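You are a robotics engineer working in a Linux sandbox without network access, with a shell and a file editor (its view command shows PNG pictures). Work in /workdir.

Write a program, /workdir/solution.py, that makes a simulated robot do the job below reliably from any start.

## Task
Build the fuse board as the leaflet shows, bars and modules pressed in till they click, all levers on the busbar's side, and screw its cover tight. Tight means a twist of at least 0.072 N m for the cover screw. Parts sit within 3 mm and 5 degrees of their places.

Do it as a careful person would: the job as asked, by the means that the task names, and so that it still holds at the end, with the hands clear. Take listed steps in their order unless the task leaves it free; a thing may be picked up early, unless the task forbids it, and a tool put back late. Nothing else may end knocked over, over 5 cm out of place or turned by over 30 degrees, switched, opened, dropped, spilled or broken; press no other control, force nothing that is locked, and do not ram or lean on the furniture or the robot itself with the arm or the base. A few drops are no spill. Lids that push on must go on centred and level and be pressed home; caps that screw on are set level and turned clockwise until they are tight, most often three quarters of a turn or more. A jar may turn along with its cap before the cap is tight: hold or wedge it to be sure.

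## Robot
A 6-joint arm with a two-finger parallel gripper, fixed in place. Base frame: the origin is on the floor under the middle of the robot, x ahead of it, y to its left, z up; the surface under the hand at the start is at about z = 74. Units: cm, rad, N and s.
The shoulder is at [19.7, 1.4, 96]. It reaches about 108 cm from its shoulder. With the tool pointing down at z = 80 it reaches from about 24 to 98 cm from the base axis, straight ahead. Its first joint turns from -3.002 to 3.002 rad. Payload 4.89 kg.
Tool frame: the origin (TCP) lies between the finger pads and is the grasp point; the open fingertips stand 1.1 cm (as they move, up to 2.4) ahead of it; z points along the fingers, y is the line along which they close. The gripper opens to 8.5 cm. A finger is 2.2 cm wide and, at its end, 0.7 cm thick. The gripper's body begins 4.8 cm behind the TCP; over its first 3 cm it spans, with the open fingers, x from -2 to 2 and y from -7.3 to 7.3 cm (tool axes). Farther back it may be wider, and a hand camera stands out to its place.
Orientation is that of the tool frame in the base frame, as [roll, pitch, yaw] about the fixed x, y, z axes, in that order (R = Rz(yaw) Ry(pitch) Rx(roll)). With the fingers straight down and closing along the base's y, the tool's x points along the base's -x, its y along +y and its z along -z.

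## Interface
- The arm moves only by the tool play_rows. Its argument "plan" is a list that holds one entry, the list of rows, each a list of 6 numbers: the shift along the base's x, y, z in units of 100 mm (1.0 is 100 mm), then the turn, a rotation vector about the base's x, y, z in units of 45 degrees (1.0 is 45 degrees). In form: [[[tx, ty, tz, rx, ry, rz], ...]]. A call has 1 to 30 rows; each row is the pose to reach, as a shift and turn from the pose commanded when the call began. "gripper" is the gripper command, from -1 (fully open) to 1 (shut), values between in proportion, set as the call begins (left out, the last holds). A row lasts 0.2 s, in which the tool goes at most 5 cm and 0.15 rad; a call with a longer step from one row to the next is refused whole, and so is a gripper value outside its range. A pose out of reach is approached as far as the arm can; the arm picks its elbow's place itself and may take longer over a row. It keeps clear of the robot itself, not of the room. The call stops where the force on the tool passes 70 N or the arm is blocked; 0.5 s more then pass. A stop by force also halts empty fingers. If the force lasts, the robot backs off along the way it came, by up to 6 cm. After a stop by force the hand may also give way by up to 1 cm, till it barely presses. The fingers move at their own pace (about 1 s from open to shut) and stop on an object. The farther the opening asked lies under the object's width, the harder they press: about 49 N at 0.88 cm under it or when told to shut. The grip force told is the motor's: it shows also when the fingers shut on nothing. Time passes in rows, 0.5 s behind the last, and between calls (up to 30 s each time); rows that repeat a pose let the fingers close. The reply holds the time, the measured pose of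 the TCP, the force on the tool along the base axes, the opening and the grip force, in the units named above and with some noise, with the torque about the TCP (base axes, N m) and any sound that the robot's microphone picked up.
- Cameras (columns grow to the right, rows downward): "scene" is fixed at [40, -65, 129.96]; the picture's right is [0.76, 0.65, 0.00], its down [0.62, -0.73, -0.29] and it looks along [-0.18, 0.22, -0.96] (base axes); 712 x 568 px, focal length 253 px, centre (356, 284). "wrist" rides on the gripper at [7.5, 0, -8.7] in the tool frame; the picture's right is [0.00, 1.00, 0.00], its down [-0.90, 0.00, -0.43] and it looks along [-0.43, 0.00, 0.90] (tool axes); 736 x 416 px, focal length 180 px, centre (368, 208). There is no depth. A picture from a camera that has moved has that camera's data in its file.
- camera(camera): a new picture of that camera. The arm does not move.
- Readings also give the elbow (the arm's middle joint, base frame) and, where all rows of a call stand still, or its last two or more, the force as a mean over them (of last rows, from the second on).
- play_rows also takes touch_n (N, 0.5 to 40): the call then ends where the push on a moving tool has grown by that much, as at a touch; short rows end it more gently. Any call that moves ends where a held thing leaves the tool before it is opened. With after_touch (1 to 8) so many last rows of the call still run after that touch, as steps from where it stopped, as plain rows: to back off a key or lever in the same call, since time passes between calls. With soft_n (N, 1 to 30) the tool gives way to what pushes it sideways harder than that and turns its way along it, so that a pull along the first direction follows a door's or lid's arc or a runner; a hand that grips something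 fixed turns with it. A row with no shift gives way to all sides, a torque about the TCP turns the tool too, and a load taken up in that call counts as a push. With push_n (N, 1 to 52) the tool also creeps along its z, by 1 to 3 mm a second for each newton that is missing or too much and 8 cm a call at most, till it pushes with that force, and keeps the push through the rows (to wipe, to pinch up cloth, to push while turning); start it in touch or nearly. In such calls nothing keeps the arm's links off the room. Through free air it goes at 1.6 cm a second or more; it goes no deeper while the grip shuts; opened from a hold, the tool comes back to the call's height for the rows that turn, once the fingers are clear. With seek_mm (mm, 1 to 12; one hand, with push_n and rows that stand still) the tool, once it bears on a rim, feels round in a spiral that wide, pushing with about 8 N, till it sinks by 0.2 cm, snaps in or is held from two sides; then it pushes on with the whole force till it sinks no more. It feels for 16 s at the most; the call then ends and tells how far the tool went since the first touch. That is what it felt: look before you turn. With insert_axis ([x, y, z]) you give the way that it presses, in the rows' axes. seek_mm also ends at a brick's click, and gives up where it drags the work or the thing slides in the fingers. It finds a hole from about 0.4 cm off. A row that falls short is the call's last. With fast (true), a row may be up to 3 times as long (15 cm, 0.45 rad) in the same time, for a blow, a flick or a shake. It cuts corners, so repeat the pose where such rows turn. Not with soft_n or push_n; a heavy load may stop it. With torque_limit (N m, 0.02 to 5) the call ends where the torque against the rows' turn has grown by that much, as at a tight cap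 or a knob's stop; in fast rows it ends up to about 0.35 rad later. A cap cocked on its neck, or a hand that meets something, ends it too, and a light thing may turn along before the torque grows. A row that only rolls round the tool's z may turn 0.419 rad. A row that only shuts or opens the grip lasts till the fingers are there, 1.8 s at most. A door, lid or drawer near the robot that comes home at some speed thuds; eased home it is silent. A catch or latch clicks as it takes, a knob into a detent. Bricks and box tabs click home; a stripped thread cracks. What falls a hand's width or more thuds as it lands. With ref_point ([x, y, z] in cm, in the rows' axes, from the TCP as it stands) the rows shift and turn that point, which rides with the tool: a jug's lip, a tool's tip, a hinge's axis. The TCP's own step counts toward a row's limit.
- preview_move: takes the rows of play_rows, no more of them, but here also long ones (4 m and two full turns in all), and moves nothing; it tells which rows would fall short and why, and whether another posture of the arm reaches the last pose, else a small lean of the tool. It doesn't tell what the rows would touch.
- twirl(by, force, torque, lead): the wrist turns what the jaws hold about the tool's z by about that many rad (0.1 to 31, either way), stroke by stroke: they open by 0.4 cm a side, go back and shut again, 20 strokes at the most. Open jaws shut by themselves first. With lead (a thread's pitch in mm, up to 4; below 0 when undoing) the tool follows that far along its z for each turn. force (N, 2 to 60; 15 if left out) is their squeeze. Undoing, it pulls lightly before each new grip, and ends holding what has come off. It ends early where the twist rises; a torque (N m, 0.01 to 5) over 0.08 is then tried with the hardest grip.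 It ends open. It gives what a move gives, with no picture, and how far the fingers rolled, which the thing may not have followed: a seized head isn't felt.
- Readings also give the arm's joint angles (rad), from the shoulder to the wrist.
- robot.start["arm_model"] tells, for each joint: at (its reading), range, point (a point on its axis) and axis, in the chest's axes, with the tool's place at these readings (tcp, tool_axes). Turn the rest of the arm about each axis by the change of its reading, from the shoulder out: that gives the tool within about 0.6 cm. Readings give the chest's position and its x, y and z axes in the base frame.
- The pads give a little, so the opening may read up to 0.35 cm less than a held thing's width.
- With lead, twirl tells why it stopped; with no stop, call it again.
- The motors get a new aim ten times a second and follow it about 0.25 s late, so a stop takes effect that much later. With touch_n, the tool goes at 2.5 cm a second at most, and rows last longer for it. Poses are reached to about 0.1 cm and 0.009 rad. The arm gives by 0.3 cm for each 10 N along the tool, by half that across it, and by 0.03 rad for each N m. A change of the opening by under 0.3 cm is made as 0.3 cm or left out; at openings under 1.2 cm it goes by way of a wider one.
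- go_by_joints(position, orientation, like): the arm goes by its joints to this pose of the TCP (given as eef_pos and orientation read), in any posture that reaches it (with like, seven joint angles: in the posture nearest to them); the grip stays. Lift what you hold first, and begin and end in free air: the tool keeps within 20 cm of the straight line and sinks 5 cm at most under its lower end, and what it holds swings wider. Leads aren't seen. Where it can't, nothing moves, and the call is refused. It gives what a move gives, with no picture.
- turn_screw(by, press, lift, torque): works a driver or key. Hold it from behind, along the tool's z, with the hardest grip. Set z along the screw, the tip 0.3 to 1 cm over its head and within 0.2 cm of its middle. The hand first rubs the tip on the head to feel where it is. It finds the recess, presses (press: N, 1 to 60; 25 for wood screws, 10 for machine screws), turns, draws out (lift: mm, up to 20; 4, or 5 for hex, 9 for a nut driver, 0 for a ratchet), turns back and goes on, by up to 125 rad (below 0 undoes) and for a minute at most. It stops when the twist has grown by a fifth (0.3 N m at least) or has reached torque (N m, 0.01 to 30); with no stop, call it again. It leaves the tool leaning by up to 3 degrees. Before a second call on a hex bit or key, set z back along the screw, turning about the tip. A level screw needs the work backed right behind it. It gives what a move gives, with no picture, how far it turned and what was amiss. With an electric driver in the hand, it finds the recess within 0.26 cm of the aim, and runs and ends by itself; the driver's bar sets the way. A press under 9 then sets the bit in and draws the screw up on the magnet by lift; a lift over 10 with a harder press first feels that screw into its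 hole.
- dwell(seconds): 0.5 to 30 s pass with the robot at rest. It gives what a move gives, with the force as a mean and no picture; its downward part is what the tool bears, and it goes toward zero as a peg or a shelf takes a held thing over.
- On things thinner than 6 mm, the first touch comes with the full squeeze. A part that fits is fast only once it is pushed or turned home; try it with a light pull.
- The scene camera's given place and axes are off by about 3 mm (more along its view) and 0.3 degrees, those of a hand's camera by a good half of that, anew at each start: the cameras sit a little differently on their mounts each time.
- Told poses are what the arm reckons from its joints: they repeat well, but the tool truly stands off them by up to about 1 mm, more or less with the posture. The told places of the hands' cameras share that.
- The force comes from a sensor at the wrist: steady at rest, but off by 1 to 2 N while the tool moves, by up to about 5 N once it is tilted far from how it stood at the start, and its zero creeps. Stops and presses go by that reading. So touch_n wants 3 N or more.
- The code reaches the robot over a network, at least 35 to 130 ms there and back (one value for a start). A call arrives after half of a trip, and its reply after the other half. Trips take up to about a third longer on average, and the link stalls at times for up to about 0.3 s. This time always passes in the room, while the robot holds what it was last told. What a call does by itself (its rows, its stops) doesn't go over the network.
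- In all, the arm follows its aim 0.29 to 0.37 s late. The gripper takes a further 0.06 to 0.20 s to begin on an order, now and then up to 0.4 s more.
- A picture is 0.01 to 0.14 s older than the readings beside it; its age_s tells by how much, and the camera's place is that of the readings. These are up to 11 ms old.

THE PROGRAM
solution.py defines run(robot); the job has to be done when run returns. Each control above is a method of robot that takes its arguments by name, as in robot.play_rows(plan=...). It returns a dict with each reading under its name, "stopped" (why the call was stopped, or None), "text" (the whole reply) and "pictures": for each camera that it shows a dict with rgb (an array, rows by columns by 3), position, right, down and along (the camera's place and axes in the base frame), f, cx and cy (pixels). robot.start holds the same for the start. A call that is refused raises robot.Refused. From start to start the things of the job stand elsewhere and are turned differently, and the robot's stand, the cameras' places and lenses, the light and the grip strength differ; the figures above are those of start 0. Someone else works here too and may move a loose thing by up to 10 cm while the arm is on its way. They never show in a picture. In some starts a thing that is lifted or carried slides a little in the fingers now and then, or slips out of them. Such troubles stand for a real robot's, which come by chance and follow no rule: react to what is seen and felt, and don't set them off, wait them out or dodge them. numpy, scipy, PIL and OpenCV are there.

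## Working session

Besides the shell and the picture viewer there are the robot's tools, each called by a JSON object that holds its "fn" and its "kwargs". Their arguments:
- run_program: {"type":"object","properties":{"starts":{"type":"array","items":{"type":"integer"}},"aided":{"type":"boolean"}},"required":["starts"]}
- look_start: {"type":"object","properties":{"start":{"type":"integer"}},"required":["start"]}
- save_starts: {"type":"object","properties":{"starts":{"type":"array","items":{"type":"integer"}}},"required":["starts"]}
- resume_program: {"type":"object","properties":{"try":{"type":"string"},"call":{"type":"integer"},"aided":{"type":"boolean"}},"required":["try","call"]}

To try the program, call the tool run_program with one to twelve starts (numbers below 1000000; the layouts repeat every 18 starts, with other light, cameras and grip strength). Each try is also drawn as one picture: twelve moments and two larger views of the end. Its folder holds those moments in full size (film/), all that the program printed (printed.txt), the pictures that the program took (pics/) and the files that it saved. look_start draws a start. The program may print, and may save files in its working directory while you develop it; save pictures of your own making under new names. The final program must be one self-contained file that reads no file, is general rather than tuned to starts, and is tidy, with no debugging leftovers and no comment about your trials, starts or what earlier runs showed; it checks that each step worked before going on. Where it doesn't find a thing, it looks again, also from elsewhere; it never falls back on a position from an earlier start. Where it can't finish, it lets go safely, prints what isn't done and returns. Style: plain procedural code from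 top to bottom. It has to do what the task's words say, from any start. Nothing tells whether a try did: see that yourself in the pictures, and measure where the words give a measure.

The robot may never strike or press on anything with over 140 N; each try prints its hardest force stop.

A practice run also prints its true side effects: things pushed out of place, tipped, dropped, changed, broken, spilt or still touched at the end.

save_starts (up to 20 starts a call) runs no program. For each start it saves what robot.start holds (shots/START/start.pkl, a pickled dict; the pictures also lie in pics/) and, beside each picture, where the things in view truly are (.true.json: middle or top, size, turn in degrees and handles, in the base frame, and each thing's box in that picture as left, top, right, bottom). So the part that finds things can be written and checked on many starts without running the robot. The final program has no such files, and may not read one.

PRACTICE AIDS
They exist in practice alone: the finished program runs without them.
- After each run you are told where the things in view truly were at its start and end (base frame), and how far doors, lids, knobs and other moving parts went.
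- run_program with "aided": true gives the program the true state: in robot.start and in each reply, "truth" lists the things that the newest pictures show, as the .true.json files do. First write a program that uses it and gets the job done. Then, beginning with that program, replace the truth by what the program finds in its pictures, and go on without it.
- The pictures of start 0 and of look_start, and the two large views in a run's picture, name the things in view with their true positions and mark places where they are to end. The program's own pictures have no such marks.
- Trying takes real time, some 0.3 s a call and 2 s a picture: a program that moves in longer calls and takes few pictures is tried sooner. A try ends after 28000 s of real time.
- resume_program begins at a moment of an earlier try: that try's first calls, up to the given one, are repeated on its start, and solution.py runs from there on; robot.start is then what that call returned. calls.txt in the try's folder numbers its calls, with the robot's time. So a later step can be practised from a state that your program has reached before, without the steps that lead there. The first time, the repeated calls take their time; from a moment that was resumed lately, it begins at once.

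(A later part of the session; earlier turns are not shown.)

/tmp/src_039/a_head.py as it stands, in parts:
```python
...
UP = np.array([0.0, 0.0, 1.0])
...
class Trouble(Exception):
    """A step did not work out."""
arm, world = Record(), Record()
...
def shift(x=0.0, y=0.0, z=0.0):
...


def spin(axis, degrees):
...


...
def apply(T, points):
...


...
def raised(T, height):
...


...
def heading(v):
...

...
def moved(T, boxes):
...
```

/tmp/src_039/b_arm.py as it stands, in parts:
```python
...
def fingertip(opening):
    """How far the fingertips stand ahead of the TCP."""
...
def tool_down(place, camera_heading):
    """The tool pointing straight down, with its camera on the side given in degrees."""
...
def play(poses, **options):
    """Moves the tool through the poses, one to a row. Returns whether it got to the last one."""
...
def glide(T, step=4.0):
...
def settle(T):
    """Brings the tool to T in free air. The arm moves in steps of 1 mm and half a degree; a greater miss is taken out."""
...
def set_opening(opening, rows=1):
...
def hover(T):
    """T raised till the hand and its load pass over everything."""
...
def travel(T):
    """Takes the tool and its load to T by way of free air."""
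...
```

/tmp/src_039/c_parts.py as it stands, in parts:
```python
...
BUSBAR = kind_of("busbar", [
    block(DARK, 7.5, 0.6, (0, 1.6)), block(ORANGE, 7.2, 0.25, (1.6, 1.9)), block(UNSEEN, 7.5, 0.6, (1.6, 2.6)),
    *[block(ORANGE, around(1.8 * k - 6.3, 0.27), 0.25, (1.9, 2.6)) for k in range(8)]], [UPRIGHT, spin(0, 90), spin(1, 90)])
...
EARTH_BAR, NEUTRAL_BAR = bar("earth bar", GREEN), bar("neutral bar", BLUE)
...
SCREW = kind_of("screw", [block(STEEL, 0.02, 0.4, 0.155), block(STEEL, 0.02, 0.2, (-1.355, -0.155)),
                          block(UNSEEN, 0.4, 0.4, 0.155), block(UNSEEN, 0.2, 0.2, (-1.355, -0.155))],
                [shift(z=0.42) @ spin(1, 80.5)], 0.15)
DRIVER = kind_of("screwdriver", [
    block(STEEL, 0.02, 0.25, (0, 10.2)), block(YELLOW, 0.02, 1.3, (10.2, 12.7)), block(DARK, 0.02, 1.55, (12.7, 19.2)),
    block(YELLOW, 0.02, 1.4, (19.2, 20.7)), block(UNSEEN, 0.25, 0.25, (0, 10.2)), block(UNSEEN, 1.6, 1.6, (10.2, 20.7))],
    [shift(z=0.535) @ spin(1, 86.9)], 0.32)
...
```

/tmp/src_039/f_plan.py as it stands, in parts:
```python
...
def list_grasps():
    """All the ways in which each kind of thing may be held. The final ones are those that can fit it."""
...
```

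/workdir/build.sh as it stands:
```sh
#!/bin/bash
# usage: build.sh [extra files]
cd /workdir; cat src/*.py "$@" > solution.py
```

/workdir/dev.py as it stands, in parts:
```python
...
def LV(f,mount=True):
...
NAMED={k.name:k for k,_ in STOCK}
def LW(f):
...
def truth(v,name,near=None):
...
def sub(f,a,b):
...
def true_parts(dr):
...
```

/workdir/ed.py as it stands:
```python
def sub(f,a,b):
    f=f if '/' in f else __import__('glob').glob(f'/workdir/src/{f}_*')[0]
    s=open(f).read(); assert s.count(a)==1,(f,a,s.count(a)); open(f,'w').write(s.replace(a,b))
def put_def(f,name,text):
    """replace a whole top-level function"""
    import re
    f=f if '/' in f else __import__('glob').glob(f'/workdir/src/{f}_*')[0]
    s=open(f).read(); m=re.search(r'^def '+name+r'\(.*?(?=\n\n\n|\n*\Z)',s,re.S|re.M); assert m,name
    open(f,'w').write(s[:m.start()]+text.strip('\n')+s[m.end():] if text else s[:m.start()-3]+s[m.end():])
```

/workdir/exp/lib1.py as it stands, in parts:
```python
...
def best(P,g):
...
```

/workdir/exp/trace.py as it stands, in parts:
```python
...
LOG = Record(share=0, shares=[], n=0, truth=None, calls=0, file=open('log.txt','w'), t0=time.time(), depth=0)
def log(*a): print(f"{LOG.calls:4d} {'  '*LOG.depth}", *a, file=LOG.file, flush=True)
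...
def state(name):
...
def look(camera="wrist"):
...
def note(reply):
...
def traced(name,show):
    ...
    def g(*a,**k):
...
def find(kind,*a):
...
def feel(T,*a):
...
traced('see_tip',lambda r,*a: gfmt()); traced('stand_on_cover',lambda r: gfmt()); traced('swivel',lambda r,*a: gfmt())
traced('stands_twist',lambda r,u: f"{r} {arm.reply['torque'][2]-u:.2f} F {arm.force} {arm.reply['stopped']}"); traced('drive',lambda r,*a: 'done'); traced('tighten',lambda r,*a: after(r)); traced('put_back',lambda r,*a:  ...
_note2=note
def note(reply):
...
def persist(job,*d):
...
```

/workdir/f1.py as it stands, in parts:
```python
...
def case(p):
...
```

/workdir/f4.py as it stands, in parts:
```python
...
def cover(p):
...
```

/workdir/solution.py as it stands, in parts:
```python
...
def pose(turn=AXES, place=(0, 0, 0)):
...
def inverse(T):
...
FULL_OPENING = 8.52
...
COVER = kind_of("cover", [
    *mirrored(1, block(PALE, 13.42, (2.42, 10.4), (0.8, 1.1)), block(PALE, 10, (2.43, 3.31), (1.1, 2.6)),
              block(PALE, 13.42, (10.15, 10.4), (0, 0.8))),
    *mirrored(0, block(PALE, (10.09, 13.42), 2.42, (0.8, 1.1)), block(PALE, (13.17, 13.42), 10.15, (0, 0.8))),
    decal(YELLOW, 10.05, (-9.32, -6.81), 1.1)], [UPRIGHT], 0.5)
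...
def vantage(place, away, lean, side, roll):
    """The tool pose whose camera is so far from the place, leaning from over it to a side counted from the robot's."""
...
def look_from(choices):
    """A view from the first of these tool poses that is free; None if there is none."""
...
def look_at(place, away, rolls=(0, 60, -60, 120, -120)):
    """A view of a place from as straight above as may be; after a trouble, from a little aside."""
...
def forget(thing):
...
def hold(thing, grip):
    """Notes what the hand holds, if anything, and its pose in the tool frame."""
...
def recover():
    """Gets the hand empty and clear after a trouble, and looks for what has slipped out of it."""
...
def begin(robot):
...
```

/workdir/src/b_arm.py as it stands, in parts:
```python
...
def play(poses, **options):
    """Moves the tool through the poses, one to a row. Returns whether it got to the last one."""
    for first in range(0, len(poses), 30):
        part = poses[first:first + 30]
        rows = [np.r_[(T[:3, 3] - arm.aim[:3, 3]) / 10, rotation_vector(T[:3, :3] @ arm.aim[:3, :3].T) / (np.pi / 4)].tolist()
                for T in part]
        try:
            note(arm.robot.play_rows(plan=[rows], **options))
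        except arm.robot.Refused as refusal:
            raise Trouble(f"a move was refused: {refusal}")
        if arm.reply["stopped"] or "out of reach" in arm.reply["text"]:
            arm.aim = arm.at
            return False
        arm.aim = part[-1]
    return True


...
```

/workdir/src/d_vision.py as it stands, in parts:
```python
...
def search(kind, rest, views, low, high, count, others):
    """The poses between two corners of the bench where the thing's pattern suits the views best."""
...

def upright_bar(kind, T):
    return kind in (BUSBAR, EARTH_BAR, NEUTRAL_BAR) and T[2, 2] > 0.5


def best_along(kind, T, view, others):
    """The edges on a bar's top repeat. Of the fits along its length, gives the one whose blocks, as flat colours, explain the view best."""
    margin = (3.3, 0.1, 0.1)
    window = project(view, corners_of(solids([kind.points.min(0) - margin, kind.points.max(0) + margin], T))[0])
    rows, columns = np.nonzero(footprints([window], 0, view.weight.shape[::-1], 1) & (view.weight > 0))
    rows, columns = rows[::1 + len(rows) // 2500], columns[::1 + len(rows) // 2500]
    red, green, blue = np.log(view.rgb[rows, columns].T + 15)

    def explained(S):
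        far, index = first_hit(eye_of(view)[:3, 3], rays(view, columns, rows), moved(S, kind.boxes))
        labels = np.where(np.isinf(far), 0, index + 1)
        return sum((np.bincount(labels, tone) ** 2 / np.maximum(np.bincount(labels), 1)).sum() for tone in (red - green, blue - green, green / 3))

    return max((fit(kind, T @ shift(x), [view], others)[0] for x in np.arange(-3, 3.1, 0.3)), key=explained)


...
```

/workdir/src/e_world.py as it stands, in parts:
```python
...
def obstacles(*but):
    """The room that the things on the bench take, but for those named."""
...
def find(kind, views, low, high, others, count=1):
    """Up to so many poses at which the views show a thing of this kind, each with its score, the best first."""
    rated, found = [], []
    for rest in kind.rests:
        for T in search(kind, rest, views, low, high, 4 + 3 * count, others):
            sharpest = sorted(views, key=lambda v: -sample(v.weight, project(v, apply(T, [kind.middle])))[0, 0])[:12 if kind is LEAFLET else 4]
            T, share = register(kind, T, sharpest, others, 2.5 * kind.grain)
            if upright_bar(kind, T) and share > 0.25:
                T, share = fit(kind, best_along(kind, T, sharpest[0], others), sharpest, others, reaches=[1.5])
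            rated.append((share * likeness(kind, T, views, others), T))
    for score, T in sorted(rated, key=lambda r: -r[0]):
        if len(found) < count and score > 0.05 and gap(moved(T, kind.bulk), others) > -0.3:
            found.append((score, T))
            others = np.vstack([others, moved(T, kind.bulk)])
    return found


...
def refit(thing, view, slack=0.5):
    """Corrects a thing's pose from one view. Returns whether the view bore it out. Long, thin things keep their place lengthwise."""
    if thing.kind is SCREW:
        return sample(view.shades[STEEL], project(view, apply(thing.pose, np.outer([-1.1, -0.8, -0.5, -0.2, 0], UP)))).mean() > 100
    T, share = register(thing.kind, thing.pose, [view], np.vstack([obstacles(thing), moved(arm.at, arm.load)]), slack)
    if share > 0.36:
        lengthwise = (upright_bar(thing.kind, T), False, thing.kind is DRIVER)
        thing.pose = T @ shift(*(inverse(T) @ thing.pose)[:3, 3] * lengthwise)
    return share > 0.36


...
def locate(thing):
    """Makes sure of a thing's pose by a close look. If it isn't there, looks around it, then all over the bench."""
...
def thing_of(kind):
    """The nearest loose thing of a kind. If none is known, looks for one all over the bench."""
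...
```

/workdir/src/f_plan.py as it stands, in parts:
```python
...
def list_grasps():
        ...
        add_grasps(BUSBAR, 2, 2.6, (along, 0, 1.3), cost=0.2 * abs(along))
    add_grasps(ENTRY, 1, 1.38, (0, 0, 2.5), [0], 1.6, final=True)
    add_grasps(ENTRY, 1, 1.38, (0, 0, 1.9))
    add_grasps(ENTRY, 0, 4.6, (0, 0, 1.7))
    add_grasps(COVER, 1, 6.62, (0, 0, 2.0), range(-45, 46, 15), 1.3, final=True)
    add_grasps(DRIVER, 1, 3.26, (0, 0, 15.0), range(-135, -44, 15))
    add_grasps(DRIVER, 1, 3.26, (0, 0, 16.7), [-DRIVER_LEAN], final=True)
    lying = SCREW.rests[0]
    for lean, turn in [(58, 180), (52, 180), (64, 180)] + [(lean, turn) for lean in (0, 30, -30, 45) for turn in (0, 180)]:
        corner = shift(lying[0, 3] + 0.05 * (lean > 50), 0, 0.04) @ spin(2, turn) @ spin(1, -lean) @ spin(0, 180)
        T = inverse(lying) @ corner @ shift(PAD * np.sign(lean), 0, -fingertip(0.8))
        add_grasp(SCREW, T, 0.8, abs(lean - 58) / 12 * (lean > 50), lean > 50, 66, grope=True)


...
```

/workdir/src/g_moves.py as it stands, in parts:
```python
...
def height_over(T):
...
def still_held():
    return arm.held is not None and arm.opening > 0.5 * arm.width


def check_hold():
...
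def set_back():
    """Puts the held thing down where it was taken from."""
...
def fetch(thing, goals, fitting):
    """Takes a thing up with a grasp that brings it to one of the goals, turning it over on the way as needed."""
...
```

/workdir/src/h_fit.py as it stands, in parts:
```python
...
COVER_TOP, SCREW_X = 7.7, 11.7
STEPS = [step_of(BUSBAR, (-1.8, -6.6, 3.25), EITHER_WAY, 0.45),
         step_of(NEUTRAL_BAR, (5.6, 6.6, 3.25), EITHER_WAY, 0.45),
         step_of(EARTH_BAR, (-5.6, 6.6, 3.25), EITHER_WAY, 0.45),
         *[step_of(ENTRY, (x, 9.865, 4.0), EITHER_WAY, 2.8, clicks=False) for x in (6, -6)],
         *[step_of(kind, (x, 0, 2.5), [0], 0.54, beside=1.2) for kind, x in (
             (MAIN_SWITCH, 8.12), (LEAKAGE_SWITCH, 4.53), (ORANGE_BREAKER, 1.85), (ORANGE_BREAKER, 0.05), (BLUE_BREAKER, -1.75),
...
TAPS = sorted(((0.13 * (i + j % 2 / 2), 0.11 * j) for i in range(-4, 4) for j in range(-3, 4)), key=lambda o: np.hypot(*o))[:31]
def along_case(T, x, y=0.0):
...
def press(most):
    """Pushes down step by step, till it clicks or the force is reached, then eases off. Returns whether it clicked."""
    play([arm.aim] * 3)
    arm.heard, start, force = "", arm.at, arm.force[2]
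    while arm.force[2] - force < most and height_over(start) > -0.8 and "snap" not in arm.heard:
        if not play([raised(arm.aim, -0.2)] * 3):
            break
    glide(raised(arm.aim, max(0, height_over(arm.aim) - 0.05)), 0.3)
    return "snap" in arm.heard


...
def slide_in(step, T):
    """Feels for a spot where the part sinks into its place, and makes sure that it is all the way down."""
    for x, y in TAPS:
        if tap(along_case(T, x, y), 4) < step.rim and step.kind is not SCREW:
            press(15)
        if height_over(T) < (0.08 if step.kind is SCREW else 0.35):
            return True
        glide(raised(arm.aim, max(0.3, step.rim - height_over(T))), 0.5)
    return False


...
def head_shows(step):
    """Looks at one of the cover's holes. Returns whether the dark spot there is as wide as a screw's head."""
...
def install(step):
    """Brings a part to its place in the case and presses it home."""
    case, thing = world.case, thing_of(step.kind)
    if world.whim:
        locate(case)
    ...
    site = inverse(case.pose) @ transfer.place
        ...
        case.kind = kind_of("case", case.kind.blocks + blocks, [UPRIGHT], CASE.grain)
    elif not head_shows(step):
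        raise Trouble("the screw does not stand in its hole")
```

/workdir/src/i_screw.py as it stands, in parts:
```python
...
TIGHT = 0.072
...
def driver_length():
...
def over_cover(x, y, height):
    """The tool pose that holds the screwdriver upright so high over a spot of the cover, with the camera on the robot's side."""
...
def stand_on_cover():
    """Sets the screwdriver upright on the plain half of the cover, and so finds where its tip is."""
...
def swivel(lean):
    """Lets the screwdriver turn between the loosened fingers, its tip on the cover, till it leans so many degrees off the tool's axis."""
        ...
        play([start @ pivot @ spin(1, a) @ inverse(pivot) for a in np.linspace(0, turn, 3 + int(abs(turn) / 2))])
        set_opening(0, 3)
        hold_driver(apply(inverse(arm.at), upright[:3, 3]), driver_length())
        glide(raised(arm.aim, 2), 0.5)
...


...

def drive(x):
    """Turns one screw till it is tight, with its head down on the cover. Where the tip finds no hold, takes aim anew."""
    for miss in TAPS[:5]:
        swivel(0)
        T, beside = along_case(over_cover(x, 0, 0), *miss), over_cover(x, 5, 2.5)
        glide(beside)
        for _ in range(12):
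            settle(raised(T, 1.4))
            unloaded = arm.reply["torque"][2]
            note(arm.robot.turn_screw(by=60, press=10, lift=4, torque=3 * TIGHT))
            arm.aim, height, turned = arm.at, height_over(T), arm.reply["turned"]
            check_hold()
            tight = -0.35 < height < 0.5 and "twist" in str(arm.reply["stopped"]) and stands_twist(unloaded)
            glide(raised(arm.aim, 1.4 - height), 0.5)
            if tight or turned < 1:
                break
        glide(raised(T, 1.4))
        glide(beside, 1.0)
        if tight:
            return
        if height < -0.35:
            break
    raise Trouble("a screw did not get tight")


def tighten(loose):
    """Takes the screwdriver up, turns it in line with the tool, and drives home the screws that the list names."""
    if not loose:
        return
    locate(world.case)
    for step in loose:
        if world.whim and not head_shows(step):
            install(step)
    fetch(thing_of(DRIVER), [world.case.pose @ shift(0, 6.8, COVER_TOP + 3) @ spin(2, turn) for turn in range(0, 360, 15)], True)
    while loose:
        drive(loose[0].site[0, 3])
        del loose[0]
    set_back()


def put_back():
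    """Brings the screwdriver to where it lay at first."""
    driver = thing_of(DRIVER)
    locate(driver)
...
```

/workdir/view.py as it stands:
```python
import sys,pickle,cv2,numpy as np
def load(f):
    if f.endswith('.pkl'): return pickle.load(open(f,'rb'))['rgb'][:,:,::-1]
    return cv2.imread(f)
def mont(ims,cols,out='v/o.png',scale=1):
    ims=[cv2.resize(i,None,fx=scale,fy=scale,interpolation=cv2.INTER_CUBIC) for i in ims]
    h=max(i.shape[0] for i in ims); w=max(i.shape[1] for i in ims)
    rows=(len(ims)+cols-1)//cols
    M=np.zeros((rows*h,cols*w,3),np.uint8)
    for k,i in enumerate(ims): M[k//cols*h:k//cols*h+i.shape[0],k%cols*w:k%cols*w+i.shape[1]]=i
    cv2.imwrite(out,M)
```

```bash
cd /workdir; cp -r src /tmp/src_041; cat > e1.py <<'E'
from ed import *
sub('d','''def upright_bar(kind, T):
    return kind in (BUSBAR, EARTH_BAR, NEUTRAL_BAR) and T[2, 2] > 0.5''','''def repeats(kind, T):
    """Whether the thing, seen from above, has a row of like edges along its length."""
    return abs(T[2, 0]) < 0.5 if kind is BUSBAR else kind in (EARTH_BAR, NEUTRAL_BAR) and T[2, 2] > 0.5''')
sub('d','''    """The edges on a bar's top repeat. Of the fits along its length, gives the one whose blocks, as flat colours, explain the view best."""
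    margin = (3.3, 0.1, 0.1)''','''    """Of the fits along a bar's length, gives the one whose blocks, as flat colours, explain the view best."""
    reach = 4.5 if kind is BUSBAR else 3.0
    margin = (reach + 0.3, 0.1, 0.1)''')
sub('d','np.arange(-3, 3.1, 0.3)','np.arange(-reach, reach + 0.1, 0.3)')
sub('e','if upright_bar(kind, T) and share','if repeats(kind, T) and share')
sub('e','(upright_bar(thing.kind, T), False','(repeats(thing.kind, T), False')

# slips
sub('b','''        if arm.reply["stopped"] or "out of reach" in arm.reply["text"]:
            arm.aim = arm.at
            return False''','''        if arm.reply["stopped"] or "out of reach" in arm.reply["text"]:
            arm.aim = arm.at
            if arm.held and "left the tool" in str(arm.reply["stopped"]):
                arm.width = np.inf
                check_hold()
            return False''')
sub('g','''    set_opening(0, 3)
    if not -0.45 < arm.opening - grasp.width < 0.2:''','''    set_opening(grasp.width - 0.4 if grasp.width > 1 and thing.kind is not DRIVER else 0, 3)
    if not -0.45 < arm.opening - grasp.width < 0.3 or arm.reply["grip_force"] < 5:''')
sub('g','''    return arm.held is not None and arm.opening > 0.5 * arm.width''','''    return arm.held is not None and arm.opening > 0.8 * arm.width - 0.2 and arm.reply["grip_force"] > 2''')
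sub('h','''    play([arm.aim] * 3)
    arm.heard, start''','''    set_opening(0, 3)
    arm.heard, start''')

# screws
sub('f','''    for lean, turn in [(58, 180), (52, 180), (64, 180)] +''','''    for lean, turn in [(61, 180), (64, 180), (67, 180)] +''')
sub('f','abs(lean - 58) / 12 * (lean > 50), lean > 50, 66, grope=True','abs(lean - 64) / 4 * (lean > 50), lean > 50, 68, grope=True')
sub('h','(0.08 if step.kind is SCREW else 0.35)','(-0.15 if step.kind is SCREW else 0.35)')
put_def('h','head_shows','''
def head_height(step):
    """Feels with the shut fingers how far the screw at this step's hole stands up from the cover."""
    heights = []
    set_opening(0)
    for y in (5.5, 0):
        place = apply(world.case.pose, (step.site[0, 3], y, COVER_TOP))
        T = tool_down(place + fingertip(0) * UP, heading(arm.base - place))
        travel(raised(T, 2))
        settle(raised(T, 2))
        feel(raised(T, -0.5), 3, 0.08)
        heights.append(height_over(T))
        glide(raised(T, 2), 0.5)
    glide(hover(arm.aim))
    return heights[1] - heights[0]


def screw_stands(step):
    return 0.15 < head_height(step) < 0.8
''')
sub('h','elif not head_shows(step):','elif not screw_stands(step):')
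put_def('i','stands_twist','')
put_def('i','drive','''
def drive(x):
    """Turns one screw till it is tight, with its head down on the cover. Where the tip finds no hold, takes aim anew."""
    for miss in TAPS[:5]:
        swivel(0)
        T, beside = along_case(over_cover(x, 0, 0), *miss), over_cover(x, 5, 2.5)
        glide(beside)
        glide(raised(T, 2.5), 1.0)
        for _ in range(12):
            settle(raised(T, 1.2))
            note(arm.robot.turn_screw(by=60, press=10, lift=4, torque=3 * TIGHT))
            arm.aim, height, length = arm.at, height_over(T), driver_length()
            stuck, idle = "twist" in str(arm.reply["stopped"]), arm.reply["turned"] < 0.5
            check_hold()
            glide(raised(arm.aim, 1.8 - height), 0.5)
            if stuck or idle or height < -0.35:
                break
        glide(raised(T, 2.5), 1.0)
        glide(beside, 1.0)
        stand_on_cover()
        height -= driver_length() - length
        glide(raised(arm.aim, 2.5), 0.5)
        if height < -0.3:
            raise Trouble("the screwdriver found no screw in the hole")
        if stuck and height < 0.35:
            return
    raise Trouble("a screw did not get tight")
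''')
put_def('i','tighten','''
def tighten(loose):
    """Takes the screwdriver up, turns it in line with the tool, and drives home the screws that the list names."""
    locate(world.case)
    for step in loose:
        if world.whim and not screw_stands(step):
            install(step)
    if loose:
        fetch(thing_of(DRIVER), [world.case.pose @ shift(0, 6.8, COVER_TOP + 3) @ spin(2, turn) for turn in range(0, 360, 15)], True)
        while loose:
            drive(loose[0].site[0, 3])
            del loose[0]
        set_back()
        locate(world.case)
    loose += [step for step in STEPS[-2:] if not 0.15 < head_height(step) < 0.48]
    if loose:
        raise Trouble("a screw's head is not down on the cover")
''')
sub('exp/trace.py','''traced('stands_twist',lambda r,u: f"{r} {arm.reply['torque'][2]-u:.2f} F {arm.force} {arm.reply['stopped']}"); ''','')
sub('exp/trace.py','''traced('head_shows',lambda r,*a: f"{r} view {LOG.n}")''','''traced('head_height',lambda r,*a: f"{r:.2f}")''')
E
python e1.py; cat > t31.py <<'E'
from dev import *
LW(sorted(glob.glob('runs/041_start73/state_*'))[0])
v=LV('runs/041_start73/view_024.pkl'); th=[t for t in world.things if t.kind is BUSBAR][0]
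r=find(BUSBAR,[v],np.array([36.8,-26.8])-3,np.array([36.8,-26.8])+3,obstacles(th)); print(r[0][0],apply(r[0][1],BUSBAR.middle),truth(v,'busbar')['centre'])
import re
n=0
for d in sorted(glob.glob('runs/041_*')):
    st=sorted(glob.glob(d+'/state_*'))
    if not st: continue
    LW(st[0])
    for l in open(d+'/log.txt'):
        m=re.search(r'confirm busbar True view (\d+)',l)
        if m:
            v=LV(f'{d}/view_{int(m[1]):03d}.pkl'); c=np.array(truth(v,'busbar')['centre']); oth=np.vstack([moved(p,NAMED[k].bulk) for k,p in v.d['things'] if k!='busbar'])
            r=find(BUSBAR,[v],c[:2]-3,c[:2]+3,oth); print(d[-2:],round(r[0][0],2),r[0][1][2,:3].round(),(apply(r[0][1],BUSBAR.middle)-c).round(2))
list_grasps(); print([(g.final,round(g.cost,2)) for g in SCREW.grasps])
E
python t31.py
```

```text
0.7059844283882092 [ 36.48069573 -31.8231487   74.6       ] [36.5, -31.8, 74.6]
72 0.79 [0. 0. 1.] [0.02 0.13 0.  ]
73 0.74 [0. 1. 0.] [-0.   -0.03  0.  ]
73 0.71 [0. 1. 0.] [-0.03 -0.03  0.  ]
73 0.73 [0. 1. 0.] [-0.01 -0.09  0.  ]
73 0.69 [-1.  0.  0.] [ 0.03 -0.08  0.  ]
74 0.72 [0. 0. 1.] [-0.03  0.01  0.  ]
75 0.86 [0. 1. 0.] [0.02 0.09 0.  ]
75 0.88 [0. 1. 0.] [-0.07  0.12  0.  ]
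75 0.58 [-1.  0.  0.] [-0.02  0.02  0.  ]
76 0.83 [0. 1. 0.] [-0.09  0.02  0.  ]
76 0.7 [-1.  0.  0.] [-0.06  0.02  0.  ]
77 0.73 [0. 1. 0.] [-0.01  0.06  0.  ]
77 0.8 [0. 1. 0.] [ 0.03 -0.05  0.  ]
77 0.71 [-1.  0.  0.] [-0.04 -0.05  0.  ]
78 0.73 [0. 1. 0.] [-0.04  0.02  0.  ]
78 0.68 [-1.  0.  0.] [-0.02  0.01  0.  ]
79 0.7 [0. 1. 0.] [-0.   -0.11  0.  ]
79 0.71 [-1.  0.  0.] [-0.06  0.07  0.  ]
80 0.77 [0. 0. 1.] [0.06 0.11 0.  ]
80 0.78 [0. 1. 0.] [0.05 0.09 0.  ]
80 0.8 [0. 1. 0.] [0.07 0.06 0.  ]
80 0.72 [-1.  0.  0.] [0.11 0.14 0.  ]
81 0.86 [0. 1. 0.] [-0.07 -0.05  0.  ]
81 0.73 [-1.  0.  0.] [-0.09 -0.02  0.  ]
82 0.4 [0. 1. 0.] [-0.06  0.1   0.  ]
82 0.4 [0. 1. 0.] [-0.05  0.05  0.  ]
82 0.63 [-1.  0.  0.] [-0.07  0.05  0.  ]
83 0.73 [0. 1. 0.] [-0.17  0.03  0.  ]
83 0.79 [0. 1. 0.] [-0.15  0.02  0.  ]
83 0.79 [-1.  0.  0.] [-0.13  0.02  0.  ]
[(True, 0.75), (True, 0.0), (False, 0.0), (False, 0.0), (False, 0.0), (False, 0.0), (False, 0.0), (False, 0.0), (False, 0.0), (False, 0.0)]
```

```bash
cd /workdir; cat > e2.py <<'E'
from ed import *
sub('f','[(61, 180), (64, 180), (67, 180)]','[(61, 180), (64, 180)]')
sub('f','lean > 50, 68, grope','lean > 50, 66, grope')
sub('i','''        glide(raised(T, 2.5), 1.0)
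        for _ in range(12):
            settle(raised(T, 1.2))''','''        glide(raised(T, 2.5), 1.0)
        height = 0.45
        for _ in range(12):
            settle(raised(T, height + 0.95))''')
sub('i','glide(raised(arm.aim, 1.8 - height), 0.5)','glide(raised(arm.aim, 0.95), 0.5)')
E
python e2.py; cat > exp/drops.py <<'E'


def case_views():
    out=[]
    for x,y in ((-8,-6),(8,-6),(8,6),(-8,6)):
        look_at(apply(world.case.pose,(x,y,0)),21); out.append((LOG.n,inverse(world.case.pose)@arm.aim))
    return out
def drop(step,mode,rng):
    set_opening(FULL_OPENING); locate(world.case); before=case_views(); pose0=world.case.pose
    case=world.case
    if step is None:
        thing=thing_of(DRIVER); tr=fetch(thing,[world.case.pose @ shift(0, 6.8, COVER_TOP + 3) @ spin(2, turn) for turn in range(0, 360, 15)],True); T=tr.place@inverse(arm.grip)
    else:
        thing=thing_of(step.kind); tr=fetch(thing,[case.pose @ step.site @ spin(2, turn) for turn in step.turns],True); T=tr.place@inverse(arm.grip)
    if mode=='any': T=along_case(T,*(rng.uniform(-1,1,2)*(10,7)-(inverse(case.pose)@tr.place)[:2,3]))
    travel(hover(T))
    if mode=='low': feel(along_case(raised(T,step.rim+0.8),-0.15,0.4))
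    else: glide(along_case(arm.aim,*rng.normal(0,.4,2))@spin(0,rng.normal(0,4))@spin(1,rng.normal(0,4)))
    at=arm.at@arm.grip; w=arm.opening; hold(None,None); set_opening(w+0.9,4); forget(thing); glide(hover(arm.aim),1.0); set_opening(FULL_OPENING)
    after=[]
    for _,rel in before:
        travel(case.pose@rel); look(); after.append(LOG.n)
        tru=[q for q in LOG.truth if thing.kind.name in q['name'] and (thing.kind is not COVER or 'screw' not in q['name']) and (thing.kind is not SCREW or 'driver' not in q['name'])]
    c=apply(at,thing.kind.middle); q=min(tru,key=lambda q:np.linalg.norm(q['centre'][:2]-c[:2])) if tru else None
    close=[]
    if q and np.linalg.norm(q['centre'][:2]-c[:2])<20: c=np.array(q['centre'])
    for lean,side in ((0,0),(25,0),(25,120),(25,-120)):
        if look_from(vantage(c,13+thing.kind.radius+more,l,side,side+turn) for l in (lean,lean*.6) for more in (0,3,6) for turn in (0,50,-50,100,-100)): close.append(LOG.n)
    LOG.drops=getattr(LOG,'drops',0)+1
    pickle.dump(dict(kind=thing.kind.name,mode=mode,before=[n for n,_ in before],after=after,close=close,at=at,truth=q,case=pose0),open(f'drop_{LOG.drops}.pkl','wb')); state(f'dstate_{LOG.drops}.pkl')
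    log('DROP',thing.kind.name,mode,q and apply(inverse(case.pose),q['centre']).round(1),q and q.get('tilt'))
def run(robot):
    begin(robot); persist(survey)
    rng=np.random.default_rng(int(abs(robot.start['eef_pos'][0]*1000+world.case.pose[0,3]*77)))
    import os; i=int(''.join(c for c in os.getcwd().split('start')[-1] if c.isdigit()) or rng.integers(12))%12 if 'start' in os.getcwd() else int(rng.integers(12))
    plans={0:{0:'high',3:'high',5:'high'},1:{1:'high',4:'low',6:'high'},2:{2:'low',3:'any',7:'high'},3:{0:'any',2:'high',5:'any'},
           4:{1:'any',7:'low',8:'any'},5:{4:'high',9:'high',10:'any'},6:{2:'high',11:'high',13:'any'},7:{13:'high',14:'high'},
           8:{12:'high',13:'any'},9:{15:'high',16:'any'},10:{15:'low',16:'high',17:'high'},11:{14:'high'}}[i]
    log('plan',i,plans)
    skip={7:(3,4),9:range(14),10:range(5),11:range(14)}.get(i,())
    for k,step in enumerate((STEPS+[None])[:max(plans)+1]):
        if k in plans:
            try: world.whim=0; drop(step,plans[k],rng)
            except Trouble as e: log('drop failed',e); recover()
        elif k not in skip: persist(install,step)
E
./build.sh exp/trace.py exp/drops.py; python -c "import ast;ast.parse(open('solution.py').read())"; ls runs/041_start79 | head -5; head -c 600 runs/041_start79/printed.txt
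```

```text
calls.txt
film
film.png
log.txt
pics
Trouble: the fingers missed the screw.
Trouble: the screwdriver is no longer where it was seen.
The fuse board is built, its cover is screwed tight, and the screwdriver is back in its place.
```

```bash
cd /workdir; python - <<'E'
from dev import *
cs=[[p[1][:2].round(1).tolist() for p in true_parts(f'x_start{n}') if 'case' in p[0]][0] for n in range(18)]
print(cs)
s=open('exp/drops.py').read()
import re
s=re.sub(r"    import os; i=.*\n",f"    i=int(np.linalg.norm(np.array({cs})-world.case.pose[:2,3],axis=1).argmin())%12\n",s)
s=s.replace("{7:(3,4),9:range(14),10:range(5),11:range(14)}","{7:(3,4),9:range(5),10:range(5),11:range(5)}")
open('exp/drops.py','w').write(s)
E
./build.sh exp/trace.py exp/drops.py
```

```text
[[63.1, -48.6], [58.8, -36.4], [63.9, -38.5], [68.4, -45.2], [65.3, -38.3], [49.4, -51.2], [55.9, -52.0], [57.8, -34.9], [57.7, -45.4], [63.3, -44.7], [60.8, -51.4], [63.4, -35.5], [65.4, -51.3], [73.0, -11.0], [65.4, -34.1], [58.9, -32.7], [53.5, -42.9], [46.8, -48.1]]
```

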